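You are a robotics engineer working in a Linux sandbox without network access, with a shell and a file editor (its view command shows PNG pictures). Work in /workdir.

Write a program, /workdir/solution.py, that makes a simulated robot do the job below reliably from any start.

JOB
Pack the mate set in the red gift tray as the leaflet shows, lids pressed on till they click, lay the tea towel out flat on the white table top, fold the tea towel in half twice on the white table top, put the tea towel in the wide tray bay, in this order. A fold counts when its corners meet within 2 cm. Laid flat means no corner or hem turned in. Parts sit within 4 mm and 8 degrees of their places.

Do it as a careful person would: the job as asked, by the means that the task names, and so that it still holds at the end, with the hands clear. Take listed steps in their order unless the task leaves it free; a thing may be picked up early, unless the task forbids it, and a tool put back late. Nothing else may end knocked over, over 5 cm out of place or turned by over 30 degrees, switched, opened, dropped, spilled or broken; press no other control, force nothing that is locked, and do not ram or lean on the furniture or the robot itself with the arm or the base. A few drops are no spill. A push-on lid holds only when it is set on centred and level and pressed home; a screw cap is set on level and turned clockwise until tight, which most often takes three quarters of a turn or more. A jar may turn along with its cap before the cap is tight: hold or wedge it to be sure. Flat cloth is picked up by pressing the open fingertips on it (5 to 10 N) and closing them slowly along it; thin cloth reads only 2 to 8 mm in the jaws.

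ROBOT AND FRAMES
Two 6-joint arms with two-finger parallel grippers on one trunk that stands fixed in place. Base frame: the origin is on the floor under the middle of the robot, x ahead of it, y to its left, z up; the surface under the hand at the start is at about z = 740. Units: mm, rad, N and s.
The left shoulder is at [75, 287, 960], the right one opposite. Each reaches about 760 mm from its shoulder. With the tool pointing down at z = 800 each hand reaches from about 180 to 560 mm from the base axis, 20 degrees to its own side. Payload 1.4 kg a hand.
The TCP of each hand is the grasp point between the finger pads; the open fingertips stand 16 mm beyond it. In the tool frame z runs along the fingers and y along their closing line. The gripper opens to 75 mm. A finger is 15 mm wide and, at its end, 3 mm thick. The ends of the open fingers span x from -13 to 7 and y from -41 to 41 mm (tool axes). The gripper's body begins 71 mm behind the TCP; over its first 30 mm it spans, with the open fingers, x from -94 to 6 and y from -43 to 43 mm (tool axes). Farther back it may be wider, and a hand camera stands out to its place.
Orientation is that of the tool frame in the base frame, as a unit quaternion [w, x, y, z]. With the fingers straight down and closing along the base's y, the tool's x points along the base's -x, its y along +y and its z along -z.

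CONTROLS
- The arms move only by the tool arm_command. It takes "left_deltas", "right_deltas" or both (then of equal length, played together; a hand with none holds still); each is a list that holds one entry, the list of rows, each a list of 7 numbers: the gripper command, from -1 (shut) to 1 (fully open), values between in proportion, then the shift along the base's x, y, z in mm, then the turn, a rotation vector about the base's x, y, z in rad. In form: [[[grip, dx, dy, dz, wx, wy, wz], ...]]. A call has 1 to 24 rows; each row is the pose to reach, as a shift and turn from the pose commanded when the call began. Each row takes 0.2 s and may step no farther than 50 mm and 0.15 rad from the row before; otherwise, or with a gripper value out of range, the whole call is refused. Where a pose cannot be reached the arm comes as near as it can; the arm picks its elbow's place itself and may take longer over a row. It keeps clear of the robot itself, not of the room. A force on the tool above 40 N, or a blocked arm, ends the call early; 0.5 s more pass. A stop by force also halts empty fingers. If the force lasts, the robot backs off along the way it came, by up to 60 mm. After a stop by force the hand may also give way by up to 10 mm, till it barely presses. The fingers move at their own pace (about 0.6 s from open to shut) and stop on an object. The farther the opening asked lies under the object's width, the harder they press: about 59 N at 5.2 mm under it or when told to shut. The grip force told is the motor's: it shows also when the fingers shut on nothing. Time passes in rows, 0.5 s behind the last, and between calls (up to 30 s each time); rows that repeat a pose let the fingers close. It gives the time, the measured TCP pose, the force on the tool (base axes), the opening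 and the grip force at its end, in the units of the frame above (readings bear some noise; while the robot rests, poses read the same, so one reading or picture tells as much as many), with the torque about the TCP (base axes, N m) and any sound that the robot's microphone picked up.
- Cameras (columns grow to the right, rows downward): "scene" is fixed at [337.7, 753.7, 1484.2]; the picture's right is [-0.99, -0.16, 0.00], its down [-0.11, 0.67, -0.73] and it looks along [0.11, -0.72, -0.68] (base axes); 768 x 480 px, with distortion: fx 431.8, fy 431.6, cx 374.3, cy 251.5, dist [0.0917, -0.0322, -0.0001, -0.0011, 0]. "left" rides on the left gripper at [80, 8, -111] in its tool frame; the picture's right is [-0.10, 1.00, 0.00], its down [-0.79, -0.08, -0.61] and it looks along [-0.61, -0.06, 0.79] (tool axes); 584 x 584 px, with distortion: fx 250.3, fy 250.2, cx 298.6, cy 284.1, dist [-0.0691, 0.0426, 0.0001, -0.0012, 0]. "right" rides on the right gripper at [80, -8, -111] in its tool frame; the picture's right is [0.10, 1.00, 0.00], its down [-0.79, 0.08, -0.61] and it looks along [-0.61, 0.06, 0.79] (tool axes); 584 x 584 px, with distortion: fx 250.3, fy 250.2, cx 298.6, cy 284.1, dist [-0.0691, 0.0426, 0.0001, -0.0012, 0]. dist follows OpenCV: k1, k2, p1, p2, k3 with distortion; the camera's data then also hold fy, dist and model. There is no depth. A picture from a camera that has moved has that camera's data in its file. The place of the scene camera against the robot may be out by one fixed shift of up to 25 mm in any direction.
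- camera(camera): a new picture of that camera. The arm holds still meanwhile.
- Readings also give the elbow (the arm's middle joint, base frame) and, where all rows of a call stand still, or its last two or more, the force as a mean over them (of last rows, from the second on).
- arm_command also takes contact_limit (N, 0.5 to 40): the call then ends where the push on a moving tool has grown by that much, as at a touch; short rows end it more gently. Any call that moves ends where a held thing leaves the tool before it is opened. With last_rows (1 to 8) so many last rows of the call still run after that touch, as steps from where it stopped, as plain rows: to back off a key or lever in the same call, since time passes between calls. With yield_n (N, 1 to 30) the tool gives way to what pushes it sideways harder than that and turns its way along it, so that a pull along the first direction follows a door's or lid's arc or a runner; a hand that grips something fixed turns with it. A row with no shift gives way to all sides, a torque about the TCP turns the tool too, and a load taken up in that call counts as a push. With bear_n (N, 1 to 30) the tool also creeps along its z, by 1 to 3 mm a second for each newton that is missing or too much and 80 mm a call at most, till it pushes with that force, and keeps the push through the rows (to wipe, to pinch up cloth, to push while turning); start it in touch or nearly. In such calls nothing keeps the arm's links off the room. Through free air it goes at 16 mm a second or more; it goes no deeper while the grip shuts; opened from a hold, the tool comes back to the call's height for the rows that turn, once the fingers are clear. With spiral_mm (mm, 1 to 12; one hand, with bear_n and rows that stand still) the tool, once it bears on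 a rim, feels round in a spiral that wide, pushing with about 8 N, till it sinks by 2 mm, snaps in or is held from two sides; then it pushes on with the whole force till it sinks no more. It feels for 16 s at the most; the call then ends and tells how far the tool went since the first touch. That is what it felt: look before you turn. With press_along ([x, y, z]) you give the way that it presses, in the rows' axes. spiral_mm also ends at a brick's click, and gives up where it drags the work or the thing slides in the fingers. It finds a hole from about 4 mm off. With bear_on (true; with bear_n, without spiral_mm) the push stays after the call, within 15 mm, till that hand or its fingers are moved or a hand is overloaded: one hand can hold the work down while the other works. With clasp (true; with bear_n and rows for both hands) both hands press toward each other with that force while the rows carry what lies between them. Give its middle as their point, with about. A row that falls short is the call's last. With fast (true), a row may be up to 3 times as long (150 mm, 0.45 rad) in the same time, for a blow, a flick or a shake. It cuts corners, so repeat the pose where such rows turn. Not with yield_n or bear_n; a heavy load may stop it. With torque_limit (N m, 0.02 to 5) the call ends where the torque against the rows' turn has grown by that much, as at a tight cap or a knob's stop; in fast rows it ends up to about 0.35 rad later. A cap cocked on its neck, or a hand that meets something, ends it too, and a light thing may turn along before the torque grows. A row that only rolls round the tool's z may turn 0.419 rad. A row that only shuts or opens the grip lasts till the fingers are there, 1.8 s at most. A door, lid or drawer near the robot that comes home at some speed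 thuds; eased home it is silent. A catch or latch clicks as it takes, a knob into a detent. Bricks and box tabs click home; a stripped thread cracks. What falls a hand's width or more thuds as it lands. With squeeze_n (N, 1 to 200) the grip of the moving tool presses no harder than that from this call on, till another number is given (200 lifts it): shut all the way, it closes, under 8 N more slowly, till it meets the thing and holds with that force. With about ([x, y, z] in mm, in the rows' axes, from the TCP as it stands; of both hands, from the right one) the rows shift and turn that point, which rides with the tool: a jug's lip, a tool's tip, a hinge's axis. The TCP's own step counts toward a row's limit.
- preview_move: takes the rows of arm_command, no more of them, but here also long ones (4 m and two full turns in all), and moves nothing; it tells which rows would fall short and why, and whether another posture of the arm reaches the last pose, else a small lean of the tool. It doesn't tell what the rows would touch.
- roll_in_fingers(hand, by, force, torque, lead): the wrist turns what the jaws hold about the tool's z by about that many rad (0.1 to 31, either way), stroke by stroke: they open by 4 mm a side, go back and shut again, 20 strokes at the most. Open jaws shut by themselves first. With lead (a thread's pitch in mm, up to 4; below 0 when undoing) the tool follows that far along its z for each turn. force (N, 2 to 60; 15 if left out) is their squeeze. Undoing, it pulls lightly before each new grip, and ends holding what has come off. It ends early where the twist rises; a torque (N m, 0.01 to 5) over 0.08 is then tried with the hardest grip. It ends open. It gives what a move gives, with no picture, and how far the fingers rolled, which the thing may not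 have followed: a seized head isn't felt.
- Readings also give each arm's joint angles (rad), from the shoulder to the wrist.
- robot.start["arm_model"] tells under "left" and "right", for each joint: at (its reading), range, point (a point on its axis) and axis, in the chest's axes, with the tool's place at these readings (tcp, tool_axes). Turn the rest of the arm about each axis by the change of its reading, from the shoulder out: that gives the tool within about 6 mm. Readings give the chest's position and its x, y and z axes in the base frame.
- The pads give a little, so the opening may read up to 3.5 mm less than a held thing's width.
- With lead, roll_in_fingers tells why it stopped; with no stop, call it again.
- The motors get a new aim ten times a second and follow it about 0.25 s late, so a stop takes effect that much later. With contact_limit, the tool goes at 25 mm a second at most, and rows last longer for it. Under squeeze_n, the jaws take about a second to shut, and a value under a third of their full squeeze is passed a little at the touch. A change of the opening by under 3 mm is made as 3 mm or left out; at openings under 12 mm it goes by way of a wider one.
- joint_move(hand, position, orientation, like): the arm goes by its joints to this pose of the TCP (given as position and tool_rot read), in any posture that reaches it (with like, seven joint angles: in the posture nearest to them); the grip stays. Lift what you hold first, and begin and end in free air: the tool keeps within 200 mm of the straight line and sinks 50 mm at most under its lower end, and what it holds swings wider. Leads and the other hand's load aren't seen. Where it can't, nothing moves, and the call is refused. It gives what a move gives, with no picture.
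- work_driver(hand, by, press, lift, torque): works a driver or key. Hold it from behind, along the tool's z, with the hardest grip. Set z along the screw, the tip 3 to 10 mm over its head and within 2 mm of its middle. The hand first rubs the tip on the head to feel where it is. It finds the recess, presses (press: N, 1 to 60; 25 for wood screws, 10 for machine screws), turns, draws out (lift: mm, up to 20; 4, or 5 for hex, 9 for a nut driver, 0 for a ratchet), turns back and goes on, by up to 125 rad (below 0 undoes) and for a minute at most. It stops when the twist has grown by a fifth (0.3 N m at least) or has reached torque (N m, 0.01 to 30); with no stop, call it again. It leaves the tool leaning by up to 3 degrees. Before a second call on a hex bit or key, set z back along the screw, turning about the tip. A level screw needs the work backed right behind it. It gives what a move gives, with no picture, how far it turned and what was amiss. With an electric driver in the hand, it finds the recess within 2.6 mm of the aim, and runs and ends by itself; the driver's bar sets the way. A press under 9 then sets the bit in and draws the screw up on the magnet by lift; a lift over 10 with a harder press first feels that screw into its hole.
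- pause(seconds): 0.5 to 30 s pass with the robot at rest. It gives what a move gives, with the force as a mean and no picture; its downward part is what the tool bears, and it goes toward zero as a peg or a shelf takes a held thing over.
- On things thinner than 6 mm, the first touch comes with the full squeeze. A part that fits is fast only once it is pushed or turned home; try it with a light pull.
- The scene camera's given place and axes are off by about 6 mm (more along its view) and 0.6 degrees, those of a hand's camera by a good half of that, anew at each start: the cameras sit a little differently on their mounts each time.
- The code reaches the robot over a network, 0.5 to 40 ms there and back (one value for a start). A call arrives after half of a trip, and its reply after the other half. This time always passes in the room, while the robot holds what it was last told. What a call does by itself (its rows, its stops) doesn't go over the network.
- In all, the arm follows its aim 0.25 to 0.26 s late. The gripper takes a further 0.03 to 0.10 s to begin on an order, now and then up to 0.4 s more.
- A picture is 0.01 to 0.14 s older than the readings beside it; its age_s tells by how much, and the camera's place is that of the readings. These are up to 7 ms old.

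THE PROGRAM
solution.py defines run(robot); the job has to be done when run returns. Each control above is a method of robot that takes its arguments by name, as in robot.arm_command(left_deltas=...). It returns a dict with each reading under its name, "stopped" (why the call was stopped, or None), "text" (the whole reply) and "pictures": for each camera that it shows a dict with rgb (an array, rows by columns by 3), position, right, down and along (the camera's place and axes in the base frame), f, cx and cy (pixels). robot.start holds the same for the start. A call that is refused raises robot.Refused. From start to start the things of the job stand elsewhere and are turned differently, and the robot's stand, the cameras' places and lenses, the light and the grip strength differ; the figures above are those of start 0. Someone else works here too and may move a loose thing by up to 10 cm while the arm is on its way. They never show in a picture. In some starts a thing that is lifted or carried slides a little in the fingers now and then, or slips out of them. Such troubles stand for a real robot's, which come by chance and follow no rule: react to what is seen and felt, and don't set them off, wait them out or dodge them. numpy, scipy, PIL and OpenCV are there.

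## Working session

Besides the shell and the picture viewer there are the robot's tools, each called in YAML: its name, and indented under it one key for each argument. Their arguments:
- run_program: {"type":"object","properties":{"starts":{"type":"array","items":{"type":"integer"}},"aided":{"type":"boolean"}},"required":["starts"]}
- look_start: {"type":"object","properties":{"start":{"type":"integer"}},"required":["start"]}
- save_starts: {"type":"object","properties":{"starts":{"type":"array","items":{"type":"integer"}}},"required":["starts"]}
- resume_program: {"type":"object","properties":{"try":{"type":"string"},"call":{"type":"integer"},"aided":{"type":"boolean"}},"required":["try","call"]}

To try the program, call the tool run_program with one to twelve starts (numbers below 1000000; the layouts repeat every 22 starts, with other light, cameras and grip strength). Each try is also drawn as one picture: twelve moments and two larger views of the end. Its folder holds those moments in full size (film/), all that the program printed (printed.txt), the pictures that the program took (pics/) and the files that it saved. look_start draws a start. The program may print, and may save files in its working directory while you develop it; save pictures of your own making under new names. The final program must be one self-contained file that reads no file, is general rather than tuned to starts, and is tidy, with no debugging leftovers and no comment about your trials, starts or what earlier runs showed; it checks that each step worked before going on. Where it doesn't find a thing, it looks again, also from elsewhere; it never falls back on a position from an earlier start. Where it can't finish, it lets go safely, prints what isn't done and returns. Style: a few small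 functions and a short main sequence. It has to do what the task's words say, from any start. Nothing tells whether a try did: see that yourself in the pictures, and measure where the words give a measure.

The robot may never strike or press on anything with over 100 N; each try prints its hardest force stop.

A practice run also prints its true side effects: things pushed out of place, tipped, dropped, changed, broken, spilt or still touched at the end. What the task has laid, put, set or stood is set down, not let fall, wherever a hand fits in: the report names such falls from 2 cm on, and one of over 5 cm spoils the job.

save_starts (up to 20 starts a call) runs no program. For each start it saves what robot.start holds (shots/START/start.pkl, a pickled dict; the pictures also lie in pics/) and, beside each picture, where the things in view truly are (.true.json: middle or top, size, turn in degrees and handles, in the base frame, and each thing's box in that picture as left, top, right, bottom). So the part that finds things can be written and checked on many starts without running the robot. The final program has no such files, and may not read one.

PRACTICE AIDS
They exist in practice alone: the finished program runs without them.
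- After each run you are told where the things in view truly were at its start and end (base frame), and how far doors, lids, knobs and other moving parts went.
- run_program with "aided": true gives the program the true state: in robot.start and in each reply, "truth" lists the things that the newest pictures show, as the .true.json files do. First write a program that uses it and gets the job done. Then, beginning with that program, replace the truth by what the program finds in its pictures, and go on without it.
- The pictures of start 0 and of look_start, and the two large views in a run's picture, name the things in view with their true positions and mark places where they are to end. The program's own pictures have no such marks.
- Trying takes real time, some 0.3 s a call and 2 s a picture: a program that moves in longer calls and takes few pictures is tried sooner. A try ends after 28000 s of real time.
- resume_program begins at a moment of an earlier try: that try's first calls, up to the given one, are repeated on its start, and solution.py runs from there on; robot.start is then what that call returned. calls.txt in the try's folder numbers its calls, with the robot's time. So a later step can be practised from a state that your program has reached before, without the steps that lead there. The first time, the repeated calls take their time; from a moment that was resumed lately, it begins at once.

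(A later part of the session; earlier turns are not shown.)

```bash
cd /workdir && for r in runs/05[01]_start*; do awk -v r=$r '/^PIC/{tag=$4" "$5" "$6} /^miss/{m=$0} /^in_hand/{h=$0} /n13 /&&tag~/over lid/{l=$0; getline n; print substr(r,6), tag, substr(l, index(l," e ")), (n~/snap/)?"SNAP":"----", substr(m,index(m,"TRUE"),32), substr(h,8,18)}' $r/log.txt; done | cut -c1-190 | awk '{$2="";$3=""; print}' | sed 's/  */ /g' | head -90
```

```text
050_start1 green e [-0.3 1.7 -9.3] [ 1. -0.1 -0.7] F [ 1.4 0.4 24.5] op 53.7 SNAP TRUE [ 2. -2. -19.] tilt 3 tra [-3.9 -0.2 18.7]
050_start1 pink e [ 1.2 -2.2 -9.6] [-0.2 -0. 0.2] F [ 0.8 0.9 25.7] op 54.6 SNAP TRUE [ 1. 2. -19.] tilt 2 tra [-4.4 0.2 18.8]
050_start1 orange e [-0.6 -1.9 -4.6] [-0.2 0.3 -0. ] F [-1.2 1.5 28.2] op 55.0 SNAP TRUE [ 0. 1. -16.] tilt 2 tra [-3. -0.4 17.4]
050_start10 green e [ 1.7 0.1 -12. ] [ 0.2 -0.1 0.2] F [-1.6 0.8 26.1] op 53.6 SNAP TRUE [ 1. -1. -25.] tilt 4 tra [-4. 0.1 21.7]
050_start10 pink e [-14.4 9.5 13.9] [-6.6 -8.9 -0.3] F [-4.3 3. -0.9] op 54.9 ---- TRUE [ -3. 3. -12.] tilt 5 tra [-6.3 -0.4 19.6]
050_start10 pink e [-12.2 11.3 18.7] [-8.2 -9.5 -0.3] F [-3.9 2.5 -0.4] op 54.9 ---- TRUE [ -4. 2. -15.] tilt 4 tra [-6.1 -0.4 19.6]
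050_start10 pink e [-14. 8.3 19.7] [-6.9 -9.6 -0.2] F [-3.3 3. -1. ] op 54.9 ---- TRUE [ -3. 4. -18.] tilt 4 tra [-5.9 -0.9 19.6]
050_start10 pink e [-12.2 10.7 17.8] [-7.4 -9.7 0.1] F [-2.9 3.1 -0.7] op 54.9 ---- TRUE [ -5. 3. -19.] tilt 5 tra [-6.2 -0.7 19.6]
050_start10 pink e [-11.1 11.9 20.6] [ -7.7 -10. 0.1] F [-1.4 1.9 -0.9] op 54.9 ---- TRUE [ -6. 1. -17.] tilt 5 tra [-5.9 -0.5 19.6]
050_start10 pink e [-4.8 5.4 -1.6] [-0. 1.5 0.9] F [0.6 0.5 1.5] op 54.9 ---- TRUE [ -6. 1. -17.] tilt 5 tra [-5.9 -0.5 19.6]
050_start10 pink e [-13.7 8.8 17. ] [-6.1 -8.2 -0.6] F [-0.8 0.3 -0.2] op 55.0 ---- TRUE [ -3. 3. -13.] tilt 5 tra [-6.9 -0.9 21.7]
050_start10 pink e [-13. 8.3 17.7] [-6.2 -9.5 0.1] F [-3.8 2.6 -0.3] op 55.0 ---- TRUE [ -3. 5. -15.] tilt 6 tra [-6.8 -1.1 21.7]
050_start10 pink e [-11.8 11.1 17.2] [-6.7 -9.3 -0.1] F [-4.9 4.4 -1.2] op 55.0 ---- TRUE [ -8. 3. -19.] tilt 6 tra [-6.9 -1. 21.7]
050_start10 pink e [-5.6 6.2 13.8] [-8.1 -9.3 -0.3] F [-4.3 4.2 -0.9] op 55.0 ---- TRUE [ -5. 3. -22.] tilt 6 tra [-6.8 -0.7 21.7]
050_start10 pink e [-11.3 11.8 17. ] [-7.1 -9.2 0.1] F [-3.6 3.1 0.3] op 54.4 ---- TRUE [ -5. 2. -19.] tilt 6 tra [-5.4 -0.9 22.1]
050_start10 pink e [ -5.9 2.8 -12. ] [0.9 1.6 0.1] F [ 1.1 0.3 27.1] op 53.8 SNAP TRUE [ 2. -1. -16.] tilt 2 tra [-0.2 -0. 20.4]
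050_start10 orange e [-0.9 0.3 -5.4] [-0.4 0.2 -0.2] F [ 0.2 -0.4 27.4] op 54.1 SNAP TRUE [ -1. 1. -17.] tilt 2 tra [-3.4 -0.3 23.8]
050_start11 green e [-7.8 2. -9.7] [ 0.8 1.8 -0.7] F [ 0.1 -2. 23.7] op 54.6 SNAP TRUE [ 1. -1. -14.] tilt 1 tra [ 1.1 0.2 19.8]
050_start11 pink e [-3.4 1.4 -9. ] [-0.1 0.8 0.3] F [-0.1 1.3 26.3] op 53.5 SNAP TRUE [ 2. 2. -18.] tilt 3 tra [-4.9 0.4 19.3]
050_start11 orange e [-7.6 2.5 -6.8] [ 1.8 1.7 -0.3] F [ 2.4 -2.3 23.5] op 53.2 SNAP TRUE [ 1. 0. -14.] tilt 1 tra [ 5.4 0.5 19.6]
050_start13 green e [ 1.4 2.6 -8.6] [-0.2 0.1 0.3] F [-2.1 0.9 24.8] op 53.6 SNAP TRUE [ 2. 0. -14.] tilt 3 tra [-6. 0.2 19.5]
050_start13 pink e [ 0.4 -1. -9.1] [-0.7 0.8 -0.1] F [ 0.9 2.4 28.2] op 54.0 SNAP TRUE [ 0. 3. -17.] tilt 3 tra [-3.9 0. 20. ]
050_start13 orange e [ 0.6 2. -7.5] [ 0.5 0.1 -0.2] F [-1.7 -0.3 25.4] op 54.4 SNAP TRUE [ -1. 1. -19.] tilt 2 tra [-3.4 0.1 20.2]
050_start14 green e [ 1.2 1.8 -10.7] [ 0. -0. -0.2] F [ 0.7 -1.4 27.2] op 53.8 SNAP TRUE [ 0. 2. -21.] tilt 3 tra [-4.9 -0.8 20.3]
050_start14 pink e [ 0.8 0.7 -9.1] [ 0.5 0.3 -0.4] F [ 1. -0.1 26.5] op 55.0 SNAP TRUE [ 0. 3. -19.] tilt 3 tra [-5.3 -0.2 18.5]
050_start14 orange e [ 2.4 -1.1 -4. ] [-0. -0.8 -0.1] F [-1.5 0.9 28.2] op 53.4 SNAP TRUE [ 1. 0. -18.] tilt 3 tra [ 1.9 -0.7 21.7]
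050_start2 green e [-0.1 0.9 -9. ] [ 0. 0.2 -0.1] F [-0.4 -0.5 26.3] op 54.8 SNAP TRUE [ 2. 0. -17.] tilt 2 tra [-5.5 0.1 23.7]
050_start2 pink e [-2.4 -0.7 -8.1] [-0.5 1.2 0.5] F [ 0. 1.4 28. ] op 53.4 SNAP TRUE [ -1. 2. -16.] tilt 2 tra [-6.2 0.2 20.7]
050_start2 orange e [-1.8 -2.3 -5.1] [-1. 0.4 0.1] F [ 0.7 0.2 24.7] op 54.8 SNAP TRUE [ 0. 0. -15.] tilt 1 tra [-3.4 0.4 19. ]
050_start3 green e [-0.3 -0.2 -9.8] [-0.4 0.5 0.3] F [-1.6 2.1 25.6] op 53.5 SNAP TRUE [ 2. 2. -17.] tilt 3 tra [-4.5 -0.6 21.2]
050_start3 pink e [-0.5 -0.6 -8.5] [-0.3 0.3 -0.1] F [-0.8 1.7 26.1] op 55.0 SNAP TRUE [ 0. 0. -18.] tilt 2 tra [-5.5 -0.5 20.4]
050_start3 orange e [ 0.5 10.9 -2.8] [ 3.3 -0.6 -1.2] F [ 1. 1.2 29.7] op 53.5 ---- TRUE [ 1.7 -2.1 -16. ] tilt 2 [ 4.1 -0.4 24.8]
050_start3 orange e [-3. 0.6 -4.7] [0.3 0.7 0.4] F [ 0.7 1.4 27.8] op 53.5 SNAP TRUE [ -0.3 0.9 -17. ] tilt 1 [ 4.5 -1.3 20.4]
050_start4 green e [-2. 2. -6.8] [ 0.2 0.1 -0.6] F [-0.6 -1.2 26. ] op 54.0 SNAP TRUE [ 2. 1. -18.] tilt 3 tra [-4.2 0. 18.6]
050_start4 pink e [-1.8 0.6 -7.4] [-0.5 0.7 -0.2] F [ 0. 0.9 29. ] op 53.5 SNAP TRUE [ 0. 2. -19.] tilt 3 tra [-5.2 -0.3 19.8]
050_start4 orange e [12. 0.1 -5.1] [ 0.5 -2.5 -0.4] F [ 1.3 -0.4 24.2] op 53.3 ---- TRUE [ 1.6 0.9 -17. ] tilt 2 [ 0.5 0.6 26.5]
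050_start4 orange e [-5.6 3.4 -6.6] [ 1.1 1.1 -0.8] F [-0.9 -1. 23.3] op 53.3 ---- TRUE [ -0.4 -0.1 -21. ] tilt 18 [ 1.1 1.3 29.6]
050_start4 orange e [10.8 -0.7 -9.9] [-0. -2.5 -0.3] F [ 0. -3.1 17.5] op 53.5 ---- TRUE [ -0.4 1.9 -19. ] tilt 21 [ 0.6 0.4 19.1]
050_start4 orange e [-4.7 2.9 -7.5] [ 1. 0.8 -0.5] F [-2.2 -0.7 25.4] op 53.3 ---- TRUE [ 2.6 -0.1 -24. ] tilt 23 [ 1.1 0.6 27. ]
050_start4 orange e [0.2 1.8 0.4] [-0.1 -0.1 0.1] F [0.3 0. 0.1] op 53.3 ---- TRUE [ 2.6 -0.1 -24. ] tilt 23 [ 1.1 0.6 27. ]
050_start4 orange e [ 0.5 -0.5 -5.2] [-0.1 -0.4 -0.6] F [ 0.9 0.8 25.8] op 54.7 SNAP TRUE [ 1.6 -0.1 -18. ] tilt 3 [-3.8 -0. 18.6]
050_start5 green e [-2.4 -0.3 -2.8] [ 0.3 0.4 -0.6] F [ 0.5 0.4 28.3] op 53.6 SNAP TRUE [ 0. 0. -15.] tilt 3 tra [-4.5 -0.8 20.7]
050_start5 pink e [-0.6 0.9 -9.5] [0.2 0.6 0.4] F [ 0.2 -0.1 27.5] op 54.4 SNAP TRUE [ 0. 1. -18.] tilt 3 tra [-3.5 -0.6 24. ]
050_start5 orange e [-2. -1.5 -5.5] [-0.3 0.6 0.3] F [ 0.2 0.6 27. ] op 54.8 SNAP TRUE [ -1. 1. -20.] tilt 2 tra [-2.3 -1.3 21.2]
050_start6 green e [-0.7 -0.2 -6.8] [-0.4 0.1 -0.3] F [-0.4 -0.4 27.7] op 53.4 SNAP TRUE [ 0. 2. -18.] tilt 2 tra [-2.7 -0.2 19.2]
050_start6 pink e [-5.8 3.1 11. ] [-5. -9.9 0.1] F [-4.9 2.3 -0.5] op 54.4 ---- TRUE [ -2. 3. -19.] tilt 10 tr [-3.8 -0.4 20.5]
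050_start6 pink e [-6.9 3.3 10.8] [-5.5 -9.7 -0. ] F [-5.2 3.5 -1.2] op 54.4 ---- TRUE [ -1. 3. -16.] tilt 10 tr [-3.9 -0.5 20.4]
050_start6 pink e [-4.5 2.2 8.8] [-5.5 -9.4 -0.3] F [-2.4 0.8 -0.9] op 54.4 ---- TRUE [ -4. 5. -19.] tilt 10 tr [-3.8 -0.8 20.4]
050_start6 pink e [-7.2 2.8 9.4] [-5.7 -9.2 -0.4] F [-5.5 2.5 -0.9] op 54.4 ---- TRUE [ -2. 5. -19.] tilt 10 tr [-3.7 -1.1 20.5]
050_start6 pink e [-4.9 2.1 9.6] [-5.4 -9.6 0.1] F [-4.5 2.9 -0.6] op 54.4 ---- TRUE [ -4. 4. -18.] tilt 9 tra [-3.9 -0.7 20.5]
050_start6 pink e [ 2.2 -1.5 -9.6] [ 0.3 -0.3 1. ] F [-1.4 1.8 25.5] op 53.9 SNAP TRUE [ 1. 0. -15.] tilt 4 tra [-3.4 -0.3 24. ]
050_start6 orange e [ 0. -1.8 -6.8] [-0.1 -0.1 -0.6] F [-1.6 0.6 26.9] op 54.7 SNAP TRUE [ -2. 1. -15.] tilt 22 tr [-4.5 0.2 23.1]
050_start8 green e [ 2.4 1.3 -10.8] [ 0.1 -0.4 -0.4] F [-1.9 -0.5 25.9] op 53.4 SNAP TRUE [ 2. 0. -18.] tilt 4 tra [-4.9 -0.3 21.3]
050_start8 pink e [-11. 7.8 8.5] [ -7.2 -10.1 0.2] F [-5.3 4.1 -0.9] op 55.0 ---- TRUE [ -5. 5. -19.] tilt 6 tra [-8.8 -0.2 21.7]
050_start8 pink e [-8.7 5.8 8.2] [ -7.7 -10.3 0. ] F [-5.7 3.9 -1.1] op 55.0 ---- TRUE [ -5. 4. -20.] tilt 6 tra [-8.9 -0.4 21.8]
050_start8 pink e [-12.4 8.4 8.5] [-7.4 -9.7 -0.1] F [-5.5 3.4 -2.1] op 55.0 ---- TRUE [ -3. 3. -19.] tilt 6 tra [-8.9 -0.3 21.8]
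050_start8 pink e [-8.2 4.6 7.7] [ -7.9 -10.4 -0.4] F [-6.7 5.3 -1.1] op 55.0 ---- TRUE [ -5. 5. -20.] tilt 6 tra [-8.9 -0.4 21.8]
050_start8 pink e [-10.5 6.1 8.2] [-7.4 -9.8 -0. ] F [-5.5 4.6 -0.5] op 55.0 ---- TRUE [ -2. 4. -18.] tilt 6 tra [-8.7 -0. 21.9]
050_start8 pink e [-0.7 -0.1 -9.6] [-0.2 0.6 0.1] F [ 0.5 -0.1 28.1] op 55.0 SNAP TRUE [ 1. 0. -17.] tilt 3 tra [-3.9 0.1 22.2]
050_start8 orange e [-0. 1. -4.5] [-0.1 -0.4 -0.9] F [ 0.6 -1.8 24.3] op 54.1 SNAP TRUE [ 0. 0. -17.] tilt 2 tra [-2.8 0.1 18.8]
050_start9 green e [-0. -0.1 -9.1] [-0.3 0.1 0.5] F [-0.4 1.1 26.8] op 53.2 SNAP TRUE [ 2. 1. -19.] tilt 2 tra [-2.4 -0.4 18.8]
050_start9 pink e [ -7.8 1.2 -11.1] [0.4 1.9 0.1] F [ 1.8 -0.1 25.5] op 54.3 SNAP TRUE [ 0. 0. -14.] tilt 1 tra [ 0.4 0. 20.8]
050_start9 orange e [ 0.3 -1.1 -7.6] [ 0.1 0.4 -0.3] F [ 0.8 -0.4 25.8] op 54.8 SNAP TRUE [ -2. 0. -17.] tilt 24 tr [-6.1 -0.1 19.6]
051_start15 green e [-0.1 1.4 -7.9] [ 0.9 0.3 -0.4] F [-2.7 -1.4 27. ] op 53.8 SNAP TRUE [ 0. 2. -17.] tilt 1 tra [-4.3 0.4 17.2]
051_start15 pink e [-1.2 1.2 -9.2] [ 0.1 0.9 -0.2] F [-1.3 0.4 27.1] op 55.0 SNAP TRUE [ 0. 0. -13.] tilt 2 tra [-3.3 0.1 18.8]
051_start15 orange e [-2.2 0.1 -6.9] [-0.2 0.3 -0.9] F [ 0. -0.9 25. ] op 53.8 SNAP TRUE [ 0. -1. -15.] tilt 1 tra [-0.9 -0.4 17.6]
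051_start16 green e [-3.9 -4.3 -6.2] [-1.5 1.9 0.2] F [ 1.3 0.8 27.4] op 54.6 ---- TRUE [ -2. -1. -14.] tilt 3 tra [ 0.5 -1.5 16.2]
051_start16 green e [-5.7 -2.3 -6. ] [-1.4 1.9 0.2] F [ 0.4 2.8 27.3] op 54.6 ---- TRUE [ 0. -1. -15.] tilt 10 tr [-2.1 -0.9 20.6]
051_start16 green e [-5.3 -2.8 -5.1] [-2. 2.5 0.5] F [ 2.1 1.9 28.7] op 54.6 ---- TRUE [ -1. 0. -13.] tilt 10 tr [-1.8 -1.1 20. ]
051_start16 green e [-5.6 -3.9 -0.7] [-2.9 2.6 0.7] F [ 2.7 2.3 29.8] op 54.6 ---- TRUE [ 0. 0. -20.] tilt 9 tra [ 0.6 -1.6 17.6]
051_start16 green e [-5. -2.2 -5.8] [-1.8 1.4 0.8] F [ 1.6 -0.1 26.9] op 54.2 ---- TRUE [ 0. 0. -12.] tilt 9 tra [-4. -1. 21.3]
051_start16 green e [-0.4 -1.3 0.7] [ 0.2 -0.1 0.1] F [-1.9 1.2 -1.7] op 71.8 ---- TRUE [ 0. 0. -12.] tilt 9 tra [-4. -1. 21.3]
051_start17 green e [ 1.7 2. -7.2] [ 0.9 -0.7 -1. ] F [-3.4 -1.1 28.2] op 53.9 SNAP TRUE [ 1. 1. -18.] tilt 3 tra [-4.2 -0.1 19.5]
051_start17 pink e [-2.5 -1.8 -6.6] [-1.2 1.1 -0.7] F [-1.6 3.3 26.6] op 53.5 SNAP TRUE [ 0. 1. -15.] tilt 3 tra [-8.3 -0.6 21.3]
051_start17 orange e [-1.8 2.3 -3.6] [ 0.5 0.1 -0.2] F [-2.6 -1.1 29.8] op 53.5 SNAP TRUE [ -2. 2. -16.] tilt 3 tra [-2.9 -0.3 18.7]
051_start18 green e [ -0.2 0. -12. ] [-0.7 0.8 1.1] F [ 0.7 -0.7 26.9] op 54.2 SNAP TRUE [ 2. 1. -20.] tilt 3 tra [-4.6 -0.2 20.2]
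051_start18 pink e [-4. -0.5 -8.1] [-1.2 1.8 0.5] F [ 0.2 1.3 30.8] op 54.6 SNAP TRUE [ 0. 1. -21.] tilt 2 tra [-3. -0.4 18.3]
051_start18 orange e [-0.2 1.4 0.9] [0.3 0.2 0.7] F [-0.9 1.9 12.4] op 54.2 ---- TRUE [ 3. -3. -17.] tilt 1 tra [ 6.2 0. 17.6]
051_start18 orange e [-1.2 -2. -0.6] [-0. -0.2 -0.2] F [-1.7 0. -1.1] op 54.2 ---- TRUE [ 3. -3. -17.] tilt 1 tra [ 4.5 4.4 20.2]
051_start18 orange e [ 0.4 -0.1 -1.8] [-0.4 0.1 -0.1] F [-0.5 -0.4 0.5] op 54.2 ---- TRUE [ 3. -3. -17.] tilt 1 tra [ 4.5 4.4 20.2]
051_start18 orange e [-12.4 13. -16.2] [3.2 3.4 1.2] F [-1.3 0.7 20.8] op 53.4 ---- TRUE [ 3.1 -5.3 -20. ] tilt 10 [-0.7 0.5 28.9]
051_start18 orange e [-16. 15.5 -19. ] [4.9 4.1 1. ] F [-5.9 2.6 27.8] op 53.4 ---- TRUE [ 4. -4.8 -20. ] tilt 35 [ 29.6 4.3 -28.
051_start18 orange e [-20.4 19.6 -23.5] [5.5 5.3 1.5] F [-3. 0.8 23.5] op 53.8 ---- TRUE [ 5. -2.8 -19. ] tilt 44 [ 24.3 19.9 -26.
051_start19 green e [-0.6 3.1 -6.7] [ 1.1 0.2 -0.8] F [-1.7 -0.9 28. ] op 53.9 SNAP TRUE [ -1. 0. -17.] tilt 2 tra [-3. 0.3 18.2]
051_start19 pink e [-3.4 -2.8 -6.5] [-0.8 1.6 -0.1] F [-0.1 0.7 29.6] op 55.0 SNAP TRUE [ 1. 0. -14.] tilt 2 tra [-4.6 0.2 21. ]
051_start19 orange e [ 0.7 0.1 -4.9] [-0. 0. -1.] F [-0.3 0. 26.6] op 54.2 SNAP TRUE [ 0. 1. -19.] tilt 2 tra [-4.7 0.5 20.9]
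051_start20 green e [ -1.6 -2. -11.8] [-1. 1. 0.4] F [-0.3 0.9 24.3] op 53.2 SNAP TRUE [ 1. 3. -18.] tilt 3 tra [-2.9 -0.2 24.5]
051_start20 pink e [ -3. -1. -10.7] [-0.3 1.9 0.6] F [-0.2 -0.4 27. ] op 55.0 SNAP TRUE [ 3. 4. -18.] tilt 3 tra [ 0.6 -0.1 22.6]
051_start20 orange e [-3.7 1. -6.8] [ 0.1 0.6 -0.4] F [ 0.1 -0.1 26.7] op 53.8 SNAP TRUE [ -2. 1. -16.] tilt 2 tra [-3.1 -0.4 18.1]
051_start21 green e [-6.6 -3.1 -7.7] [-1.5 2.3 0.6] F [-0.4 2.1 28.9] op 54.5 ---- TRUE [ -1. 1. -14.] tilt 0 tra [-6.4 -1.4 17.4]
```

```bash
cd /workdir && cat src/vision.py src/tray.py src/towel.py
```

```text
# ---------------------------------------------------------------- pictures

FINGER_INSIDE = np.array([[-6.0, 0, 15.7], [-31, 0, -19.3]])
FINGER_OUTSIDE = np.array([[6.0, 3.4, 11.9], [6, 7.4, -10.6], [6, 17.8, -35.2]])


def finger_edges(side, opening):
    """The inner and the outer edge of a finger as the camera sees them, in the tool's frame."""
    return [(edge + [0, opening / 2, 0]) * [1, side, 1] for edge in (FINGER_INSIDE, FINGER_OUTSIDE)]


class View:
    """A picture of a hand's camera. The table is about 1 in `rgb`; r, g and b are the logarithms."""

    def __init__(self, arm):
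        reply = arm.robot.camera(camera=arm.name)
        picture = reply["pictures"][arm.name]
        point, frame = joined(camera_pose(picture), undone(arm.mount))
        arm.q = inverse(point - arm.foot, frame)
        keep(reply, arm.name, arm)  #D
        self.arm, self.q, self.eye, self.hand = arm, arm.q, arm.eye(), arm.pose()
        self.lens = np.array([[picture["f"], 0, picture["cx"]], [0, picture["fy"], picture["cy"]], [0, 0, 1]])
        self.distortion = np.array(picture["dist"], float)
        self.rgb = cv2.GaussianBlur(np.array(picture["rgb"], np.float32), (0, 0), 0.8) / np.float32(arm.white)
        self.r, self.g, self.b = np.moveaxis(np.log(self.rgb + 0.02), 2, 0)
        self.free = self.beside_hand()

    def beside_hand(self):
        """Mask of the pixels that the hand does not cover."""
        covered = np.zeros(self.r.shape, np.uint8)
        for side in (1, -1):
            inside, outside = finger_edges(side, self.arm.opening)
            root = [outside[-1] + (outside[-1] - outside[-2]) * 1.2, inside[-1] + [0, 0, -20]]
            shape = self.project(placed(self.hand, np.vstack([inside[::-1], outside, root])))
            cv2.fillPoly(covered, [np.int32(shape)], 1)
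        covered = cv2.dilate(covered, np.ones((7, 7)))
        covered[366:, 90:500] = covered[430:] = 1
        return np.pad(1 - covered[3:-3, 3:-3], 3)

    def project(self, points):
        local = placed(undone(self.eye), points)
        flat = local[..., :2] / np.maximum(local[..., 2:], 1.0)
        square = np.minimum((flat ** 2).sum(-1, keepdims=True), 4)
        k1, k2, p1, p2, _ = self.distortion
        bent = flat * (1 + k1 * square + k2 * square ** 2 + 2 * (flat @ [[p2], [p1]])) + square * [p2, p1]
        return bent * self.lens.diagonal()[:2] + self.lens[:2, 2]

    def ground(self, pixels, z=TABLE):
        """The points at height z that these pixels show."""
        flat = cv2.undistortPoints(np.array(pixels, float).reshape(-1, 1, 2), self.lens, self.distortion)[:, 0]
        rays = np.c_[flat, np.ones(len(flat))] @ self.eye[1].T
        return self.eye[0] + rays * (z - self.eye[0][2]) / np.minimum(rays[:, 2:], -0.05)

    def tint(self, weights):
        return weights[0] * self.r + weights[1] * self.g + weights[2] * self.b

    def hide(self, points):
        """Leaves out the part of the picture that the hull of these points covers."""
        ahead = points[placed(undone(self.eye), points)[:, 2] > 15]
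        if len(ahead):
            cv2.fillConvexPoly(self.free, cv2.convexHull(np.int32(self.project(ahead))), 0)

    def shows(self, points):
        return sample(self.free, self.project(points), 0) > 0


def sample(layer, pixels, order=1):
    return map_coordinates(layer, [pixels[..., 1], pixels[..., 0]], order=order)


def ramp(value, low, high):
    return np.clip((value - low) / (high - low), 0, 1)


def line(start, end, count):
    return np.linspace(start, end, count, dtype=float)


def circle(centre, radius, start=0, end=350, count=36):
    angles = np.radians(np.linspace(start, end, count))
    return centre + radius * np.c_[np.cos(angles), np.sin(angles), 0 * angles]


def find_edge(view, points, layer, reach):
    """Looks across a curve for the step at which the layer rises toward the curve's left."""
    pixels = view.project(points)
    normals = unit(np.gradient(pixels, axis=0)[:, ::-1] * [1, -1])
    offsets = np.arange(-reach - 1.5, reach + 1.51, 0.5)
    across = pixels[:, None] + normals[:, None] * offsets[:, None]
    values, free = sample(layer, across), sample(view.free, across, 0)
    colours = np.dstack([sample(view.rgb[..., channel], across) for channel in range(3)])
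    rise = (values[:, 4:] - values[:, :-4]) * free[:, 4:] * free[:, :-4]
    change = length(colours[:, 4:] - colours[:, :-4])
    near = np.abs(np.arange(rise.shape[1]) - rise.argmax(1)[:, None]) <= 2
    best, each = (change * near)[:, 1:-1].argmax(1) + 1, np.arange(len(points))
    before, peak, after = (change[each, best + k] for k in (-1, 0, 1))
    offset = offsets[best + 2] + np.clip((after - before) / (4 * (2 * peak - before - after) + 1e-9), -0.25, 0.25)
    good = (rise[each, best] > 0.1) & (free[each, best - 1] * free[each, best + 5] > 0) & view.shows(points)
    return pixels + normals * offset[:, None], normals * good[:, None]


def fit(views, outline, guess, spread, reaches=(8, 4, 2)):
    """Moves a thing's pose until its outline lies on the edges in the pictures.

    `outline(view, eye)` gives curves in the thing's own frame, each with the layer to look in.
    `spread` tells how far the pose may be from the guess: three shifts in mm and three turns in degrees.
    Returns the pose and the share of the outline that was found."""
    def pose_for(x):
        return joined(guess, ((x * spread)[:3], turn(np.radians(x * spread)[3:])))

    def misses(x):
        pose = pose_for(x)
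        return np.concatenate([((view.project(placed(pose, points)) - pixels) * normals).sum(1)
                               for view, points, pixels, normals in found] + [2 * x])

    x = np.zeros(6)
    for reach in reaches:
        pose, found = pose_for(x), []
        for view in views:
            curves = outline(view, placed(undone(pose), view.eye[0]))
            edges = [(points, *find_edge(view, placed(pose, points), layer, reach)) for points, layer in curves]
            found.append((view, *map(np.vstack, zip(*edges))))
        x = least_squares(misses, x, loss="soft_l1", f_scale=max(0.4, reach / 8), max_nfev=12).x
    hit = np.concatenate([normals.any(1) for *_, normals in found]) & (np.abs(misses(x)[:-6]) < 1.2)
    shown = sum(view.shows(placed(pose, points)).sum() for view, points, *_ in found)
    FITS.append((found, hit))  #D
    return pose_for(x), hit.sum() / max(shown, min(len(hit) * 0.6, 100))


def largest_patch(mask):
    count, labels, stats, _ = cv2.connectedComponentsWithStats(np.uint8(mask), connectivity=4)
    return labels == 1 + stats[1:, 4].argmax() if count > 1 else labels > 0


def pixels_of(mask):
    return np.argwhere(mask)[:, ::-1]


# ---------------------------------------------------------------- the tray, and the arms' errors

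TRAY_HALF = np.array([150.0, 212.5, 0.0])
TRAY_CORNERS = TRAY_HALF * [[1, 1, 0], [-1, 1, 0], [-1, -1, 0], [1, -1, 0]]
TRAY_FLOOR, TRAY_RIM, RING_TOP, CLIP_TOP = 5.0, 30.5, 26.2, 32.8
RINGS = {"green": (95, -82), "pink": (95, -166), "orange": (5, -82), "cup": (5, -166)}
RING_SIZE = 33.2, 28.2
CLIPS = [(-90, -90.2), (-90, -165.2)]
TRAY_LOOKS = {"right": [(-70, 0, 250, 0, 0), (-30, 20, 230, -85, 0), (-50, 10, 230, -30, 10), (-20, -40, 220, 35, 12),
                        (-10, -20, 260, 5, 15)],
              "left": [(-30, 250, 220, -75, 22), (-50, 200, 210, -50, 20), (30, 210, 190, -100, 22), (0, 160, 220, -75, 20),
                       (20, 280, 240, -85, 30)]}
BAY = np.array([0.0, 89.0, TRAY_FLOOR])


def tray_red(view):
    return (view.r - view.g > 0.55) & (view.g - view.b < 0.22) & (view.g - view.b > -0.4) & (view.free > 0)


def tray_sides(eye, layer):
    """The tray's silhouette: the foot of the sides that face the eye, the rim of the others."""
    curves = []
    for start, end in zip(TRAY_CORNERS, np.roll(TRAY_CORNERS, -1, 0)):
        middle = (start + end) / 2
        height = 1 if (eye - middle) @ middle > 0 else TRAY_RIM
        curves.append((line(start, end, 42)[1:-1] + height * UP, layer))
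    return curves


def tray_outline(view, eye):
    bright, red = view.rgb[..., 1] * 1.5, view.r - view.g
    curves = tray_sides(eye, red)
    for ring in RINGS.values():
        front, top = heading(eye[:2] - ring), at(ring, RING_TOP)
        curves += [(circle(top, RING_SIZE[0]), bright), (circle(top, RING_SIZE[1])[::-1], bright),
                   (circle(at(ring, TRAY_FLOOR), RING_SIZE[0], front - 60, front + 60, 10), -red)]
    for clip in CLIPS:
        for side in (1, -1):
            for start, end in (([15.8, -1.5], [15.8, 1.5]), ([12, 4.2], [9, 4.2]), ([9, -4.2], [12, -4.2])):
                curves.append((at(clip, CLIP_TOP) + side * line(at(start, 0), at(end, 0), 2), bright))
    return curves


def find_tray(view, near, least=0.65):
    """The tray's pose from a picture that shows most of it within a hand's length of this point, or None."""
    steps = np.arange(-400, 401, 5.0)
    spots = np.stack(np.meshgrid(steps, steps, [0], indexing="ij"), -1)[:, :, 0]
    red = sample((tray_red(view) - 0.4) * view.free, view.project(at(near, TABLE + 25) + spots)).astype(np.float32)
    best = []
    for yaw in np.radians(np.arange(-24, 25, 4)):
        beyond = (np.abs(spots[26:-26, 26:-26] @ about(2, yaw)) - TRAY_HALF)[..., :2].max(-1)
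        score = cv2.matchTemplate(red, np.float32(np.where(beyond < 0, 1, -1.0 * (beyond < 35))), cv2.TM_CCORR)
        best.append((score.max(), yaw, steps[54 + np.array(np.unravel_index(score.argmax(), score.shape))]))
    _, yaw, shift = max(best, key=lambda entry: entry[0])
    spread, smooth = [30, 30, 20, 5, 5, 5], cv2.blur(np.float32(tray_red(view)), (5, 5))
    guess = at(near[:2] + shift, TABLE), about(2, yaw)
    guess, _ = fit([view], lambda _, eye: tray_sides(eye, smooth), guess, spread, (24, 12))
    pose, share = fit([view], tray_outline, guess, spread, (10, 6, 3, 2))
    return pose if share > least else None


def finger_outline(view, _):
    dark, curves = -2 * view.rgb[..., 0], []
    for side in (1, -1):
        inside, outside = finger_edges(side, view.arm.opening)
        for points in (line(*inside[::-1], 12), line(*outside[:2], 10)[1:-1], line(*outside[1:], 8)[1:]):
            curves.append((points[::-side], dark))
    return curves


def calibrate_camera(arm, views):
    """Finds the camera's place from where it sees the fingers, and its white from the table."""
    shifts, whites = [], []
    for view in views:
        free, view.free = view.free, np.ones_like(view.free)
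        pose, share = fit([view], finger_outline, view.hand, [4, 4, 4, 0.5, 0.5, 0.5], (10, 4, 2))
        view.free = free
        shifts += [placed(undone(view.hand), pose[0])] * int(1 + 10 * share ** 4)
        pale = view.rgb[(view.rgb.max(2) < 1.22 * view.rgb.min(2)) & (free > 0) & (view.rgb.max(2) < 1.3)]
        whites.append(pale[pale[:, 1] > np.percentile(pale[:, 1], 50)])
    arm.lens_shift = arm.lens_shift - np.median(shifts, 0)
    arm.white = arm.white * np.median(np.vstack(whites), 0)


def calibrate_arm(arm, sightings, tray):
    """Finds the arm's errors, and the tray's pose unless given, from (joint angles, tray as the camera saw it)."""
    spread = np.r_[np.radians([1, 1, 1, 3, 3, 3]), 10, 10, 10, np.radians([0.4] * 3)]

    def tray_for(x):
        return tray or (at(x[12:14] * 300, TABLE), about(2, x[14] / 10))

    def misses(x):
        return np.array([(placed(joined(arm.eye(q, x[:12] * spread), seen), TRAY_CORNERS)
                          - placed(tray_for(x), TRAY_CORNERS)).ravel() for q, seen in sightings])

    x, scatter = np.zeros(15), np.full((len(sightings), 1), 10.0)
    for _ in range(4):
        x = least_squares(lambda x: np.r_[(misses(x) / scatter).ravel(), x], x).x
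        scatter = 2.5 + (misses(x) ** 2).mean(1, keepdims=True) / 2.5
    arm.errors = x[:12] * spread
    return tray_for(x), np.abs(misses(x)).max(1)


def look_from(arm, point, yaw, tilt):
    move(arm, point, arm.leaned(point, facing(yaw, tilt)), step=45, within=30)
    return View(arm)


def calibrate(arm, tray=None):
    """Looks at the tray from several sides and learns the arm's errors from it. Returns the tray's pose."""
    centre = tray[0] if tray else np.array([330.0, -340.0, TABLE])
    views, sightings = [], []
    for *offset, yaw, tilt in TRAY_LOOKS[arm.name] * 2:
        views.append(look_from(arm, centre + offset, yaw, tilt))
        seen = find_tray(views[-1], centre)
        say('tray', seen and seen[0], FITS[-1][1].sum() if FITS else '')  #D
        if seen:
            sightings.append((views[-1].q, joined(undone(views[-1].eye), seen)))
            centre = calibrate_arm(arm, sightings, tray)[0][0]
        if len(sightings) == 4:
            calibrate_camera(arm, views)
            found, misses = calibrate_arm(arm, sightings, tray)
            say('cal', found[0], np.degrees(arm.errors[:6]), arm.errors[6:9], arm.lens_shift, misses)  #D
            return found
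    raise Trouble(f"the {arm.name} camera does not find the tray")


# ---------------------------------------------------------------- seeing the towel

TOWEL = np.array([460.0, 345.0])
CLOTH = TABLE + 2
GREEN = (-1, 2, -1)
STRIPES = (18.6, 34.6), (46.0, 53.0)
DOTS = np.array([(x, y, 0) for x in np.linspace(101.5, 358.5, 5) for y in np.linspace(48, 297, 4)])
DOT_RADII = np.array([8.2, 15.8, 0])


def greens(view):
    mask = (view.tint(GREEN) > 0.42) & (view.g - view.r > -0.03) & (view.g - view.b > 0.12) & (view.g > -1.9)
    return cv2.medianBlur(np.uint8(mask), 3) & view.free


def green_points(view):
    """Points of the towel's stripes and dots, as they lie on the table."""
    pixels = pixels_of(greens(view))
    points = view.ground(pixels, CLOTH) if len(pixels) else np.zeros((0, 3))
    points = points[(np.abs(points[:, :2] - [390, 100]) < [270, 560]).all(1)]
    if len(points) < 30:
        return points[:0]
    points = points[::1 + len(points) // 1000]
    groups = fclusterdata(points, 85, "distance")
    return points[groups == np.bincount(groups).argmax()]


def stripe_end(view, near, outward, reach):
    """The outer end of the largest piece of stripe near a point, and the direction along it from there; or None."""
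    mask = greens(view)
    pixels = pixels_of(mask)
    if len(pixels):
        mask[tuple(pixels[length(view.ground(pixels, CLOTH) - near) > reach].T[::-1])] = 0
    pixels = pixels_of(largest_patch(mask))
    if len(pixels) < 200:
        return None
    points = view.ground(pixels, CLOTH + 8)
    apart = length(points - points[(points @ outward).argmax()])
    last, piece = points[apart < 24], points[apart < 60]
    inward = np.linalg.eigh(np.cov(piece.T))[1][:, 2]
    inward *= np.sign(inward @ (piece.mean(0) - last.mean(0)) + 1e-9)
    return last.mean(0) + inward * np.percentile((last - last.mean(0)) @ inward, 3), inward


def corner_outline(view, eye):
    """A corner's own x runs along the long edge and its y along the short one."""
    curves = [DOTS[0] + circle(0, 1, 0, 340, 16) * DOT_RADII]
    for low, high in STRIPES:
        curves += [line([low, 95, 0], [low, 32, 0], 9), line([high, 32, 0], [high, 95, 0], 9)]
    layer = view.tint(GREEN)
    return [(points if eye[2] > 0 else points[::-1], layer) for points in curves]


def dots_in(view, height=CLOTH):
    """The middle of each dot in the picture, with the heading of its short axis."""
    count, labels = cv2.connectedComponents(greens(view))
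    for label in range(1, count):
        points = view.ground(pixels_of(labels == label), height)
        if len(points) > 15:
            sizes, axes = np.linalg.eigh(np.cov(points[:, :2].T))
            if np.all(np.abs(2 * np.sqrt(np.abs(sizes)) - DOT_RADII[:2]) < [4, 6]):
                yield points.mean(0), heading(axes[:, 0])


def by_dots(view, pose, spot, height=CLOTH):
    """A corner's pose, corrected so that the dots near this spot of the towel lie where they are seen; or None."""
    seen = np.array([middle for middle, _ in dots_in(view, height)]).reshape(-1, 3)
    seen = seen[(cdist(seen, placed(pose, DOTS)).min(1) < 28) & (length(seen - placed(pose, spot)) < 165)]
    if len(seen) < 2:
        return None
    expected = placed(pose, DOTS[cdist(seen, placed(pose, DOTS)).argmin(1)])
    first, second = (points - points.mean(0) for points in (expected, seen))
    swing = about(2, np.arctan2(np.cross(first, second)[:, 2].sum(), (first * second).sum()))
    say('dots', len(seen), seen.mean(0) - expected.mean(0), length(first @ swing.T - second).max().round(1))  #D
    return seen.mean(0) + swing @ (pose[0] - expected.mean(0)), swing @ pose[1]


def corners_in(view, stacked=False):
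    """The poses of the corners that lie open. In a stack, stripes of a lower layer may show beyond a corner."""
    green, found = greens(view), []
    stripe = line([26.6, 35, 0], [26.6, 90, 0], 8)
    beyond = np.array([[x, -y - 24 * stacked, 0] for x in range(6, 47, 5) for y in (8, 15)])

    def covered(pose, points, mask=green):
        return sample(mask, view.project(placed(pose, points)), 0).mean()

    for (middle, yaw), swing, flip in product(dots_in(view), (0, 180), (0, np.pi)):
        frame = about(2, np.radians(yaw + swing)) @ about(0, flip)
        guess = middle - frame @ DOTS[0], frame
        if covered(guess, stripe) > 0.3 and covered(guess, beyond) < 0.5:
            scale = 250 / length(guess[0] - view.eye[0])
            pose, share = fit([view], corner_outline, guess, [6, 6, 4, 3, 3, 5], (round(9 * scale), round(1 + 3 * scale), 2))
            SCORE.append((pose[0], round(share, 2), covered(pose, stripe), round(covered(pose, beyond, view.free - green), 2)))  #D
            if share > 0.68 and covered(pose, stripe) > 0.7 and covered(pose, beyond, view.free - green) > 0.9:
                frame = about(2, np.radians(heading(pose[1][:, 0]))) @ about(0, np.pi * (pose[1][2, 2] < 0))
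                found.append((view.ground(view.project(pose[0]), CLOTH + 3 * stacked)[0], frame))
    return found


def hem_shows(view, corner):
    """Tells whether the wide stripe runs right up to where this corner's hem should be."""
    x, y, _ = placed(undone(corner), view.ground(pixels_of(greens(view)), CLOTH)).T
    stripe = y[(np.abs(x - 27) < 14) & (np.abs(y - 20) < 45)]
    say('hem', corner[0][:2], len(stripe) and np.percentile(stripe, 3).round(1))  #D
    return len(stripe) > 20 and np.percentile(stripe, 3) < 15


def corner_near(corners, point, reach):
    """The corner nearest to a point, or None if there is none within reach."""
    apart = [length((pose[0] - point)[:2]) for pose in corners]
    return corners[np.argmin(apart)] if corners and min(apart) < reach else None


def table_edge(view, near, reach):
    """The y of the table's left edge abreast of a point, looked for within reach of it."""
    steps, best = np.arange(-reach, reach + 1.0), []
    x, y = np.meshgrid(np.arange(-150, 151, 5.0), steps, indexing="ij")
    plain = view.free & (1 - cv2.dilate(greens(view), np.ones((7, 7))))
    for slope in np.linspace(-0.04, 0.04, 9):
        pixels = view.project(at(near, TABLE) + np.dstack([x, y + slope * x, 0 * x]))
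        light, free = sample(view.g + view.b, pixels), sample(plain, pixels, 0)
        fall = (np.clip(light[:, :-6] - light[:, 6:], -0.3, 0.6) * free[:, :-6] * free[:, 6:]).sum(0)
        fall = np.convolve(fall, [1, 2, 3, 2, 1], "same")
        best.append((fall.max(), near[1] + steps[fall.argmax() + 3]))
    return max(best)[1]


def patches(view, height):
    """The green patches of a picture, largest first, as points at this height."""
    count, labels, stats, _ = cv2.connectedComponentsWithStats(greens(view), connectivity=4)
    return [view.ground(pixels_of(labels == label), height) for label in 1 + np.argsort(-stats[1:, 4]) if stats[label, 4] > 15]


def end_near(view, guess, height=CLOTH + 6):
    """An end of the folded towel, as its wide stripe shows it: the middle of its hem, with x pointing inward. Or None."""
    for points in patches(view, height):
        along = np.linalg.eigh(np.cov(points.T))[1][:, 2]
        inward = np.cross(along, UP) * np.sign(np.cross(along, UP) @ guess[1][:, 0])
        low, high = np.percentile((points - points.mean(0)) @ along, [0.3, 99.7])
        hem = at(points.mean(0) + along * (low + high) / 2 - inward * np.mean(STRIPES[0]), CLOTH)
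        if high - low > 110 and length(hem - guess[0]) < 90 and inward @ guess[1][:, 0] > 0.8:
            say('RESULT end', hem, round(heading(inward)), 'width', round(high - low), 'prior', guess[0][:2], round(heading(guess[1][:, 0])))  #D
            return hem, about(2, np.radians(heading(inward)))
    say('RESULT end None')  #D
    return None


def lower_hem(view, tip, side):
    """The x of the lower layer's hem, whose stripe shows on the outer side of the fingertips; or None."""
    points = view.ground(pixels_of(greens(view)), CLOTH) - tip
    points = points[(np.abs(points[:, 0] - 30) < 90) & (np.abs(points[:, 1] * side - 24) < 26)]
    return tip[0] + np.percentile(points[:, 0], 99) if len(points) > 40 else None
```

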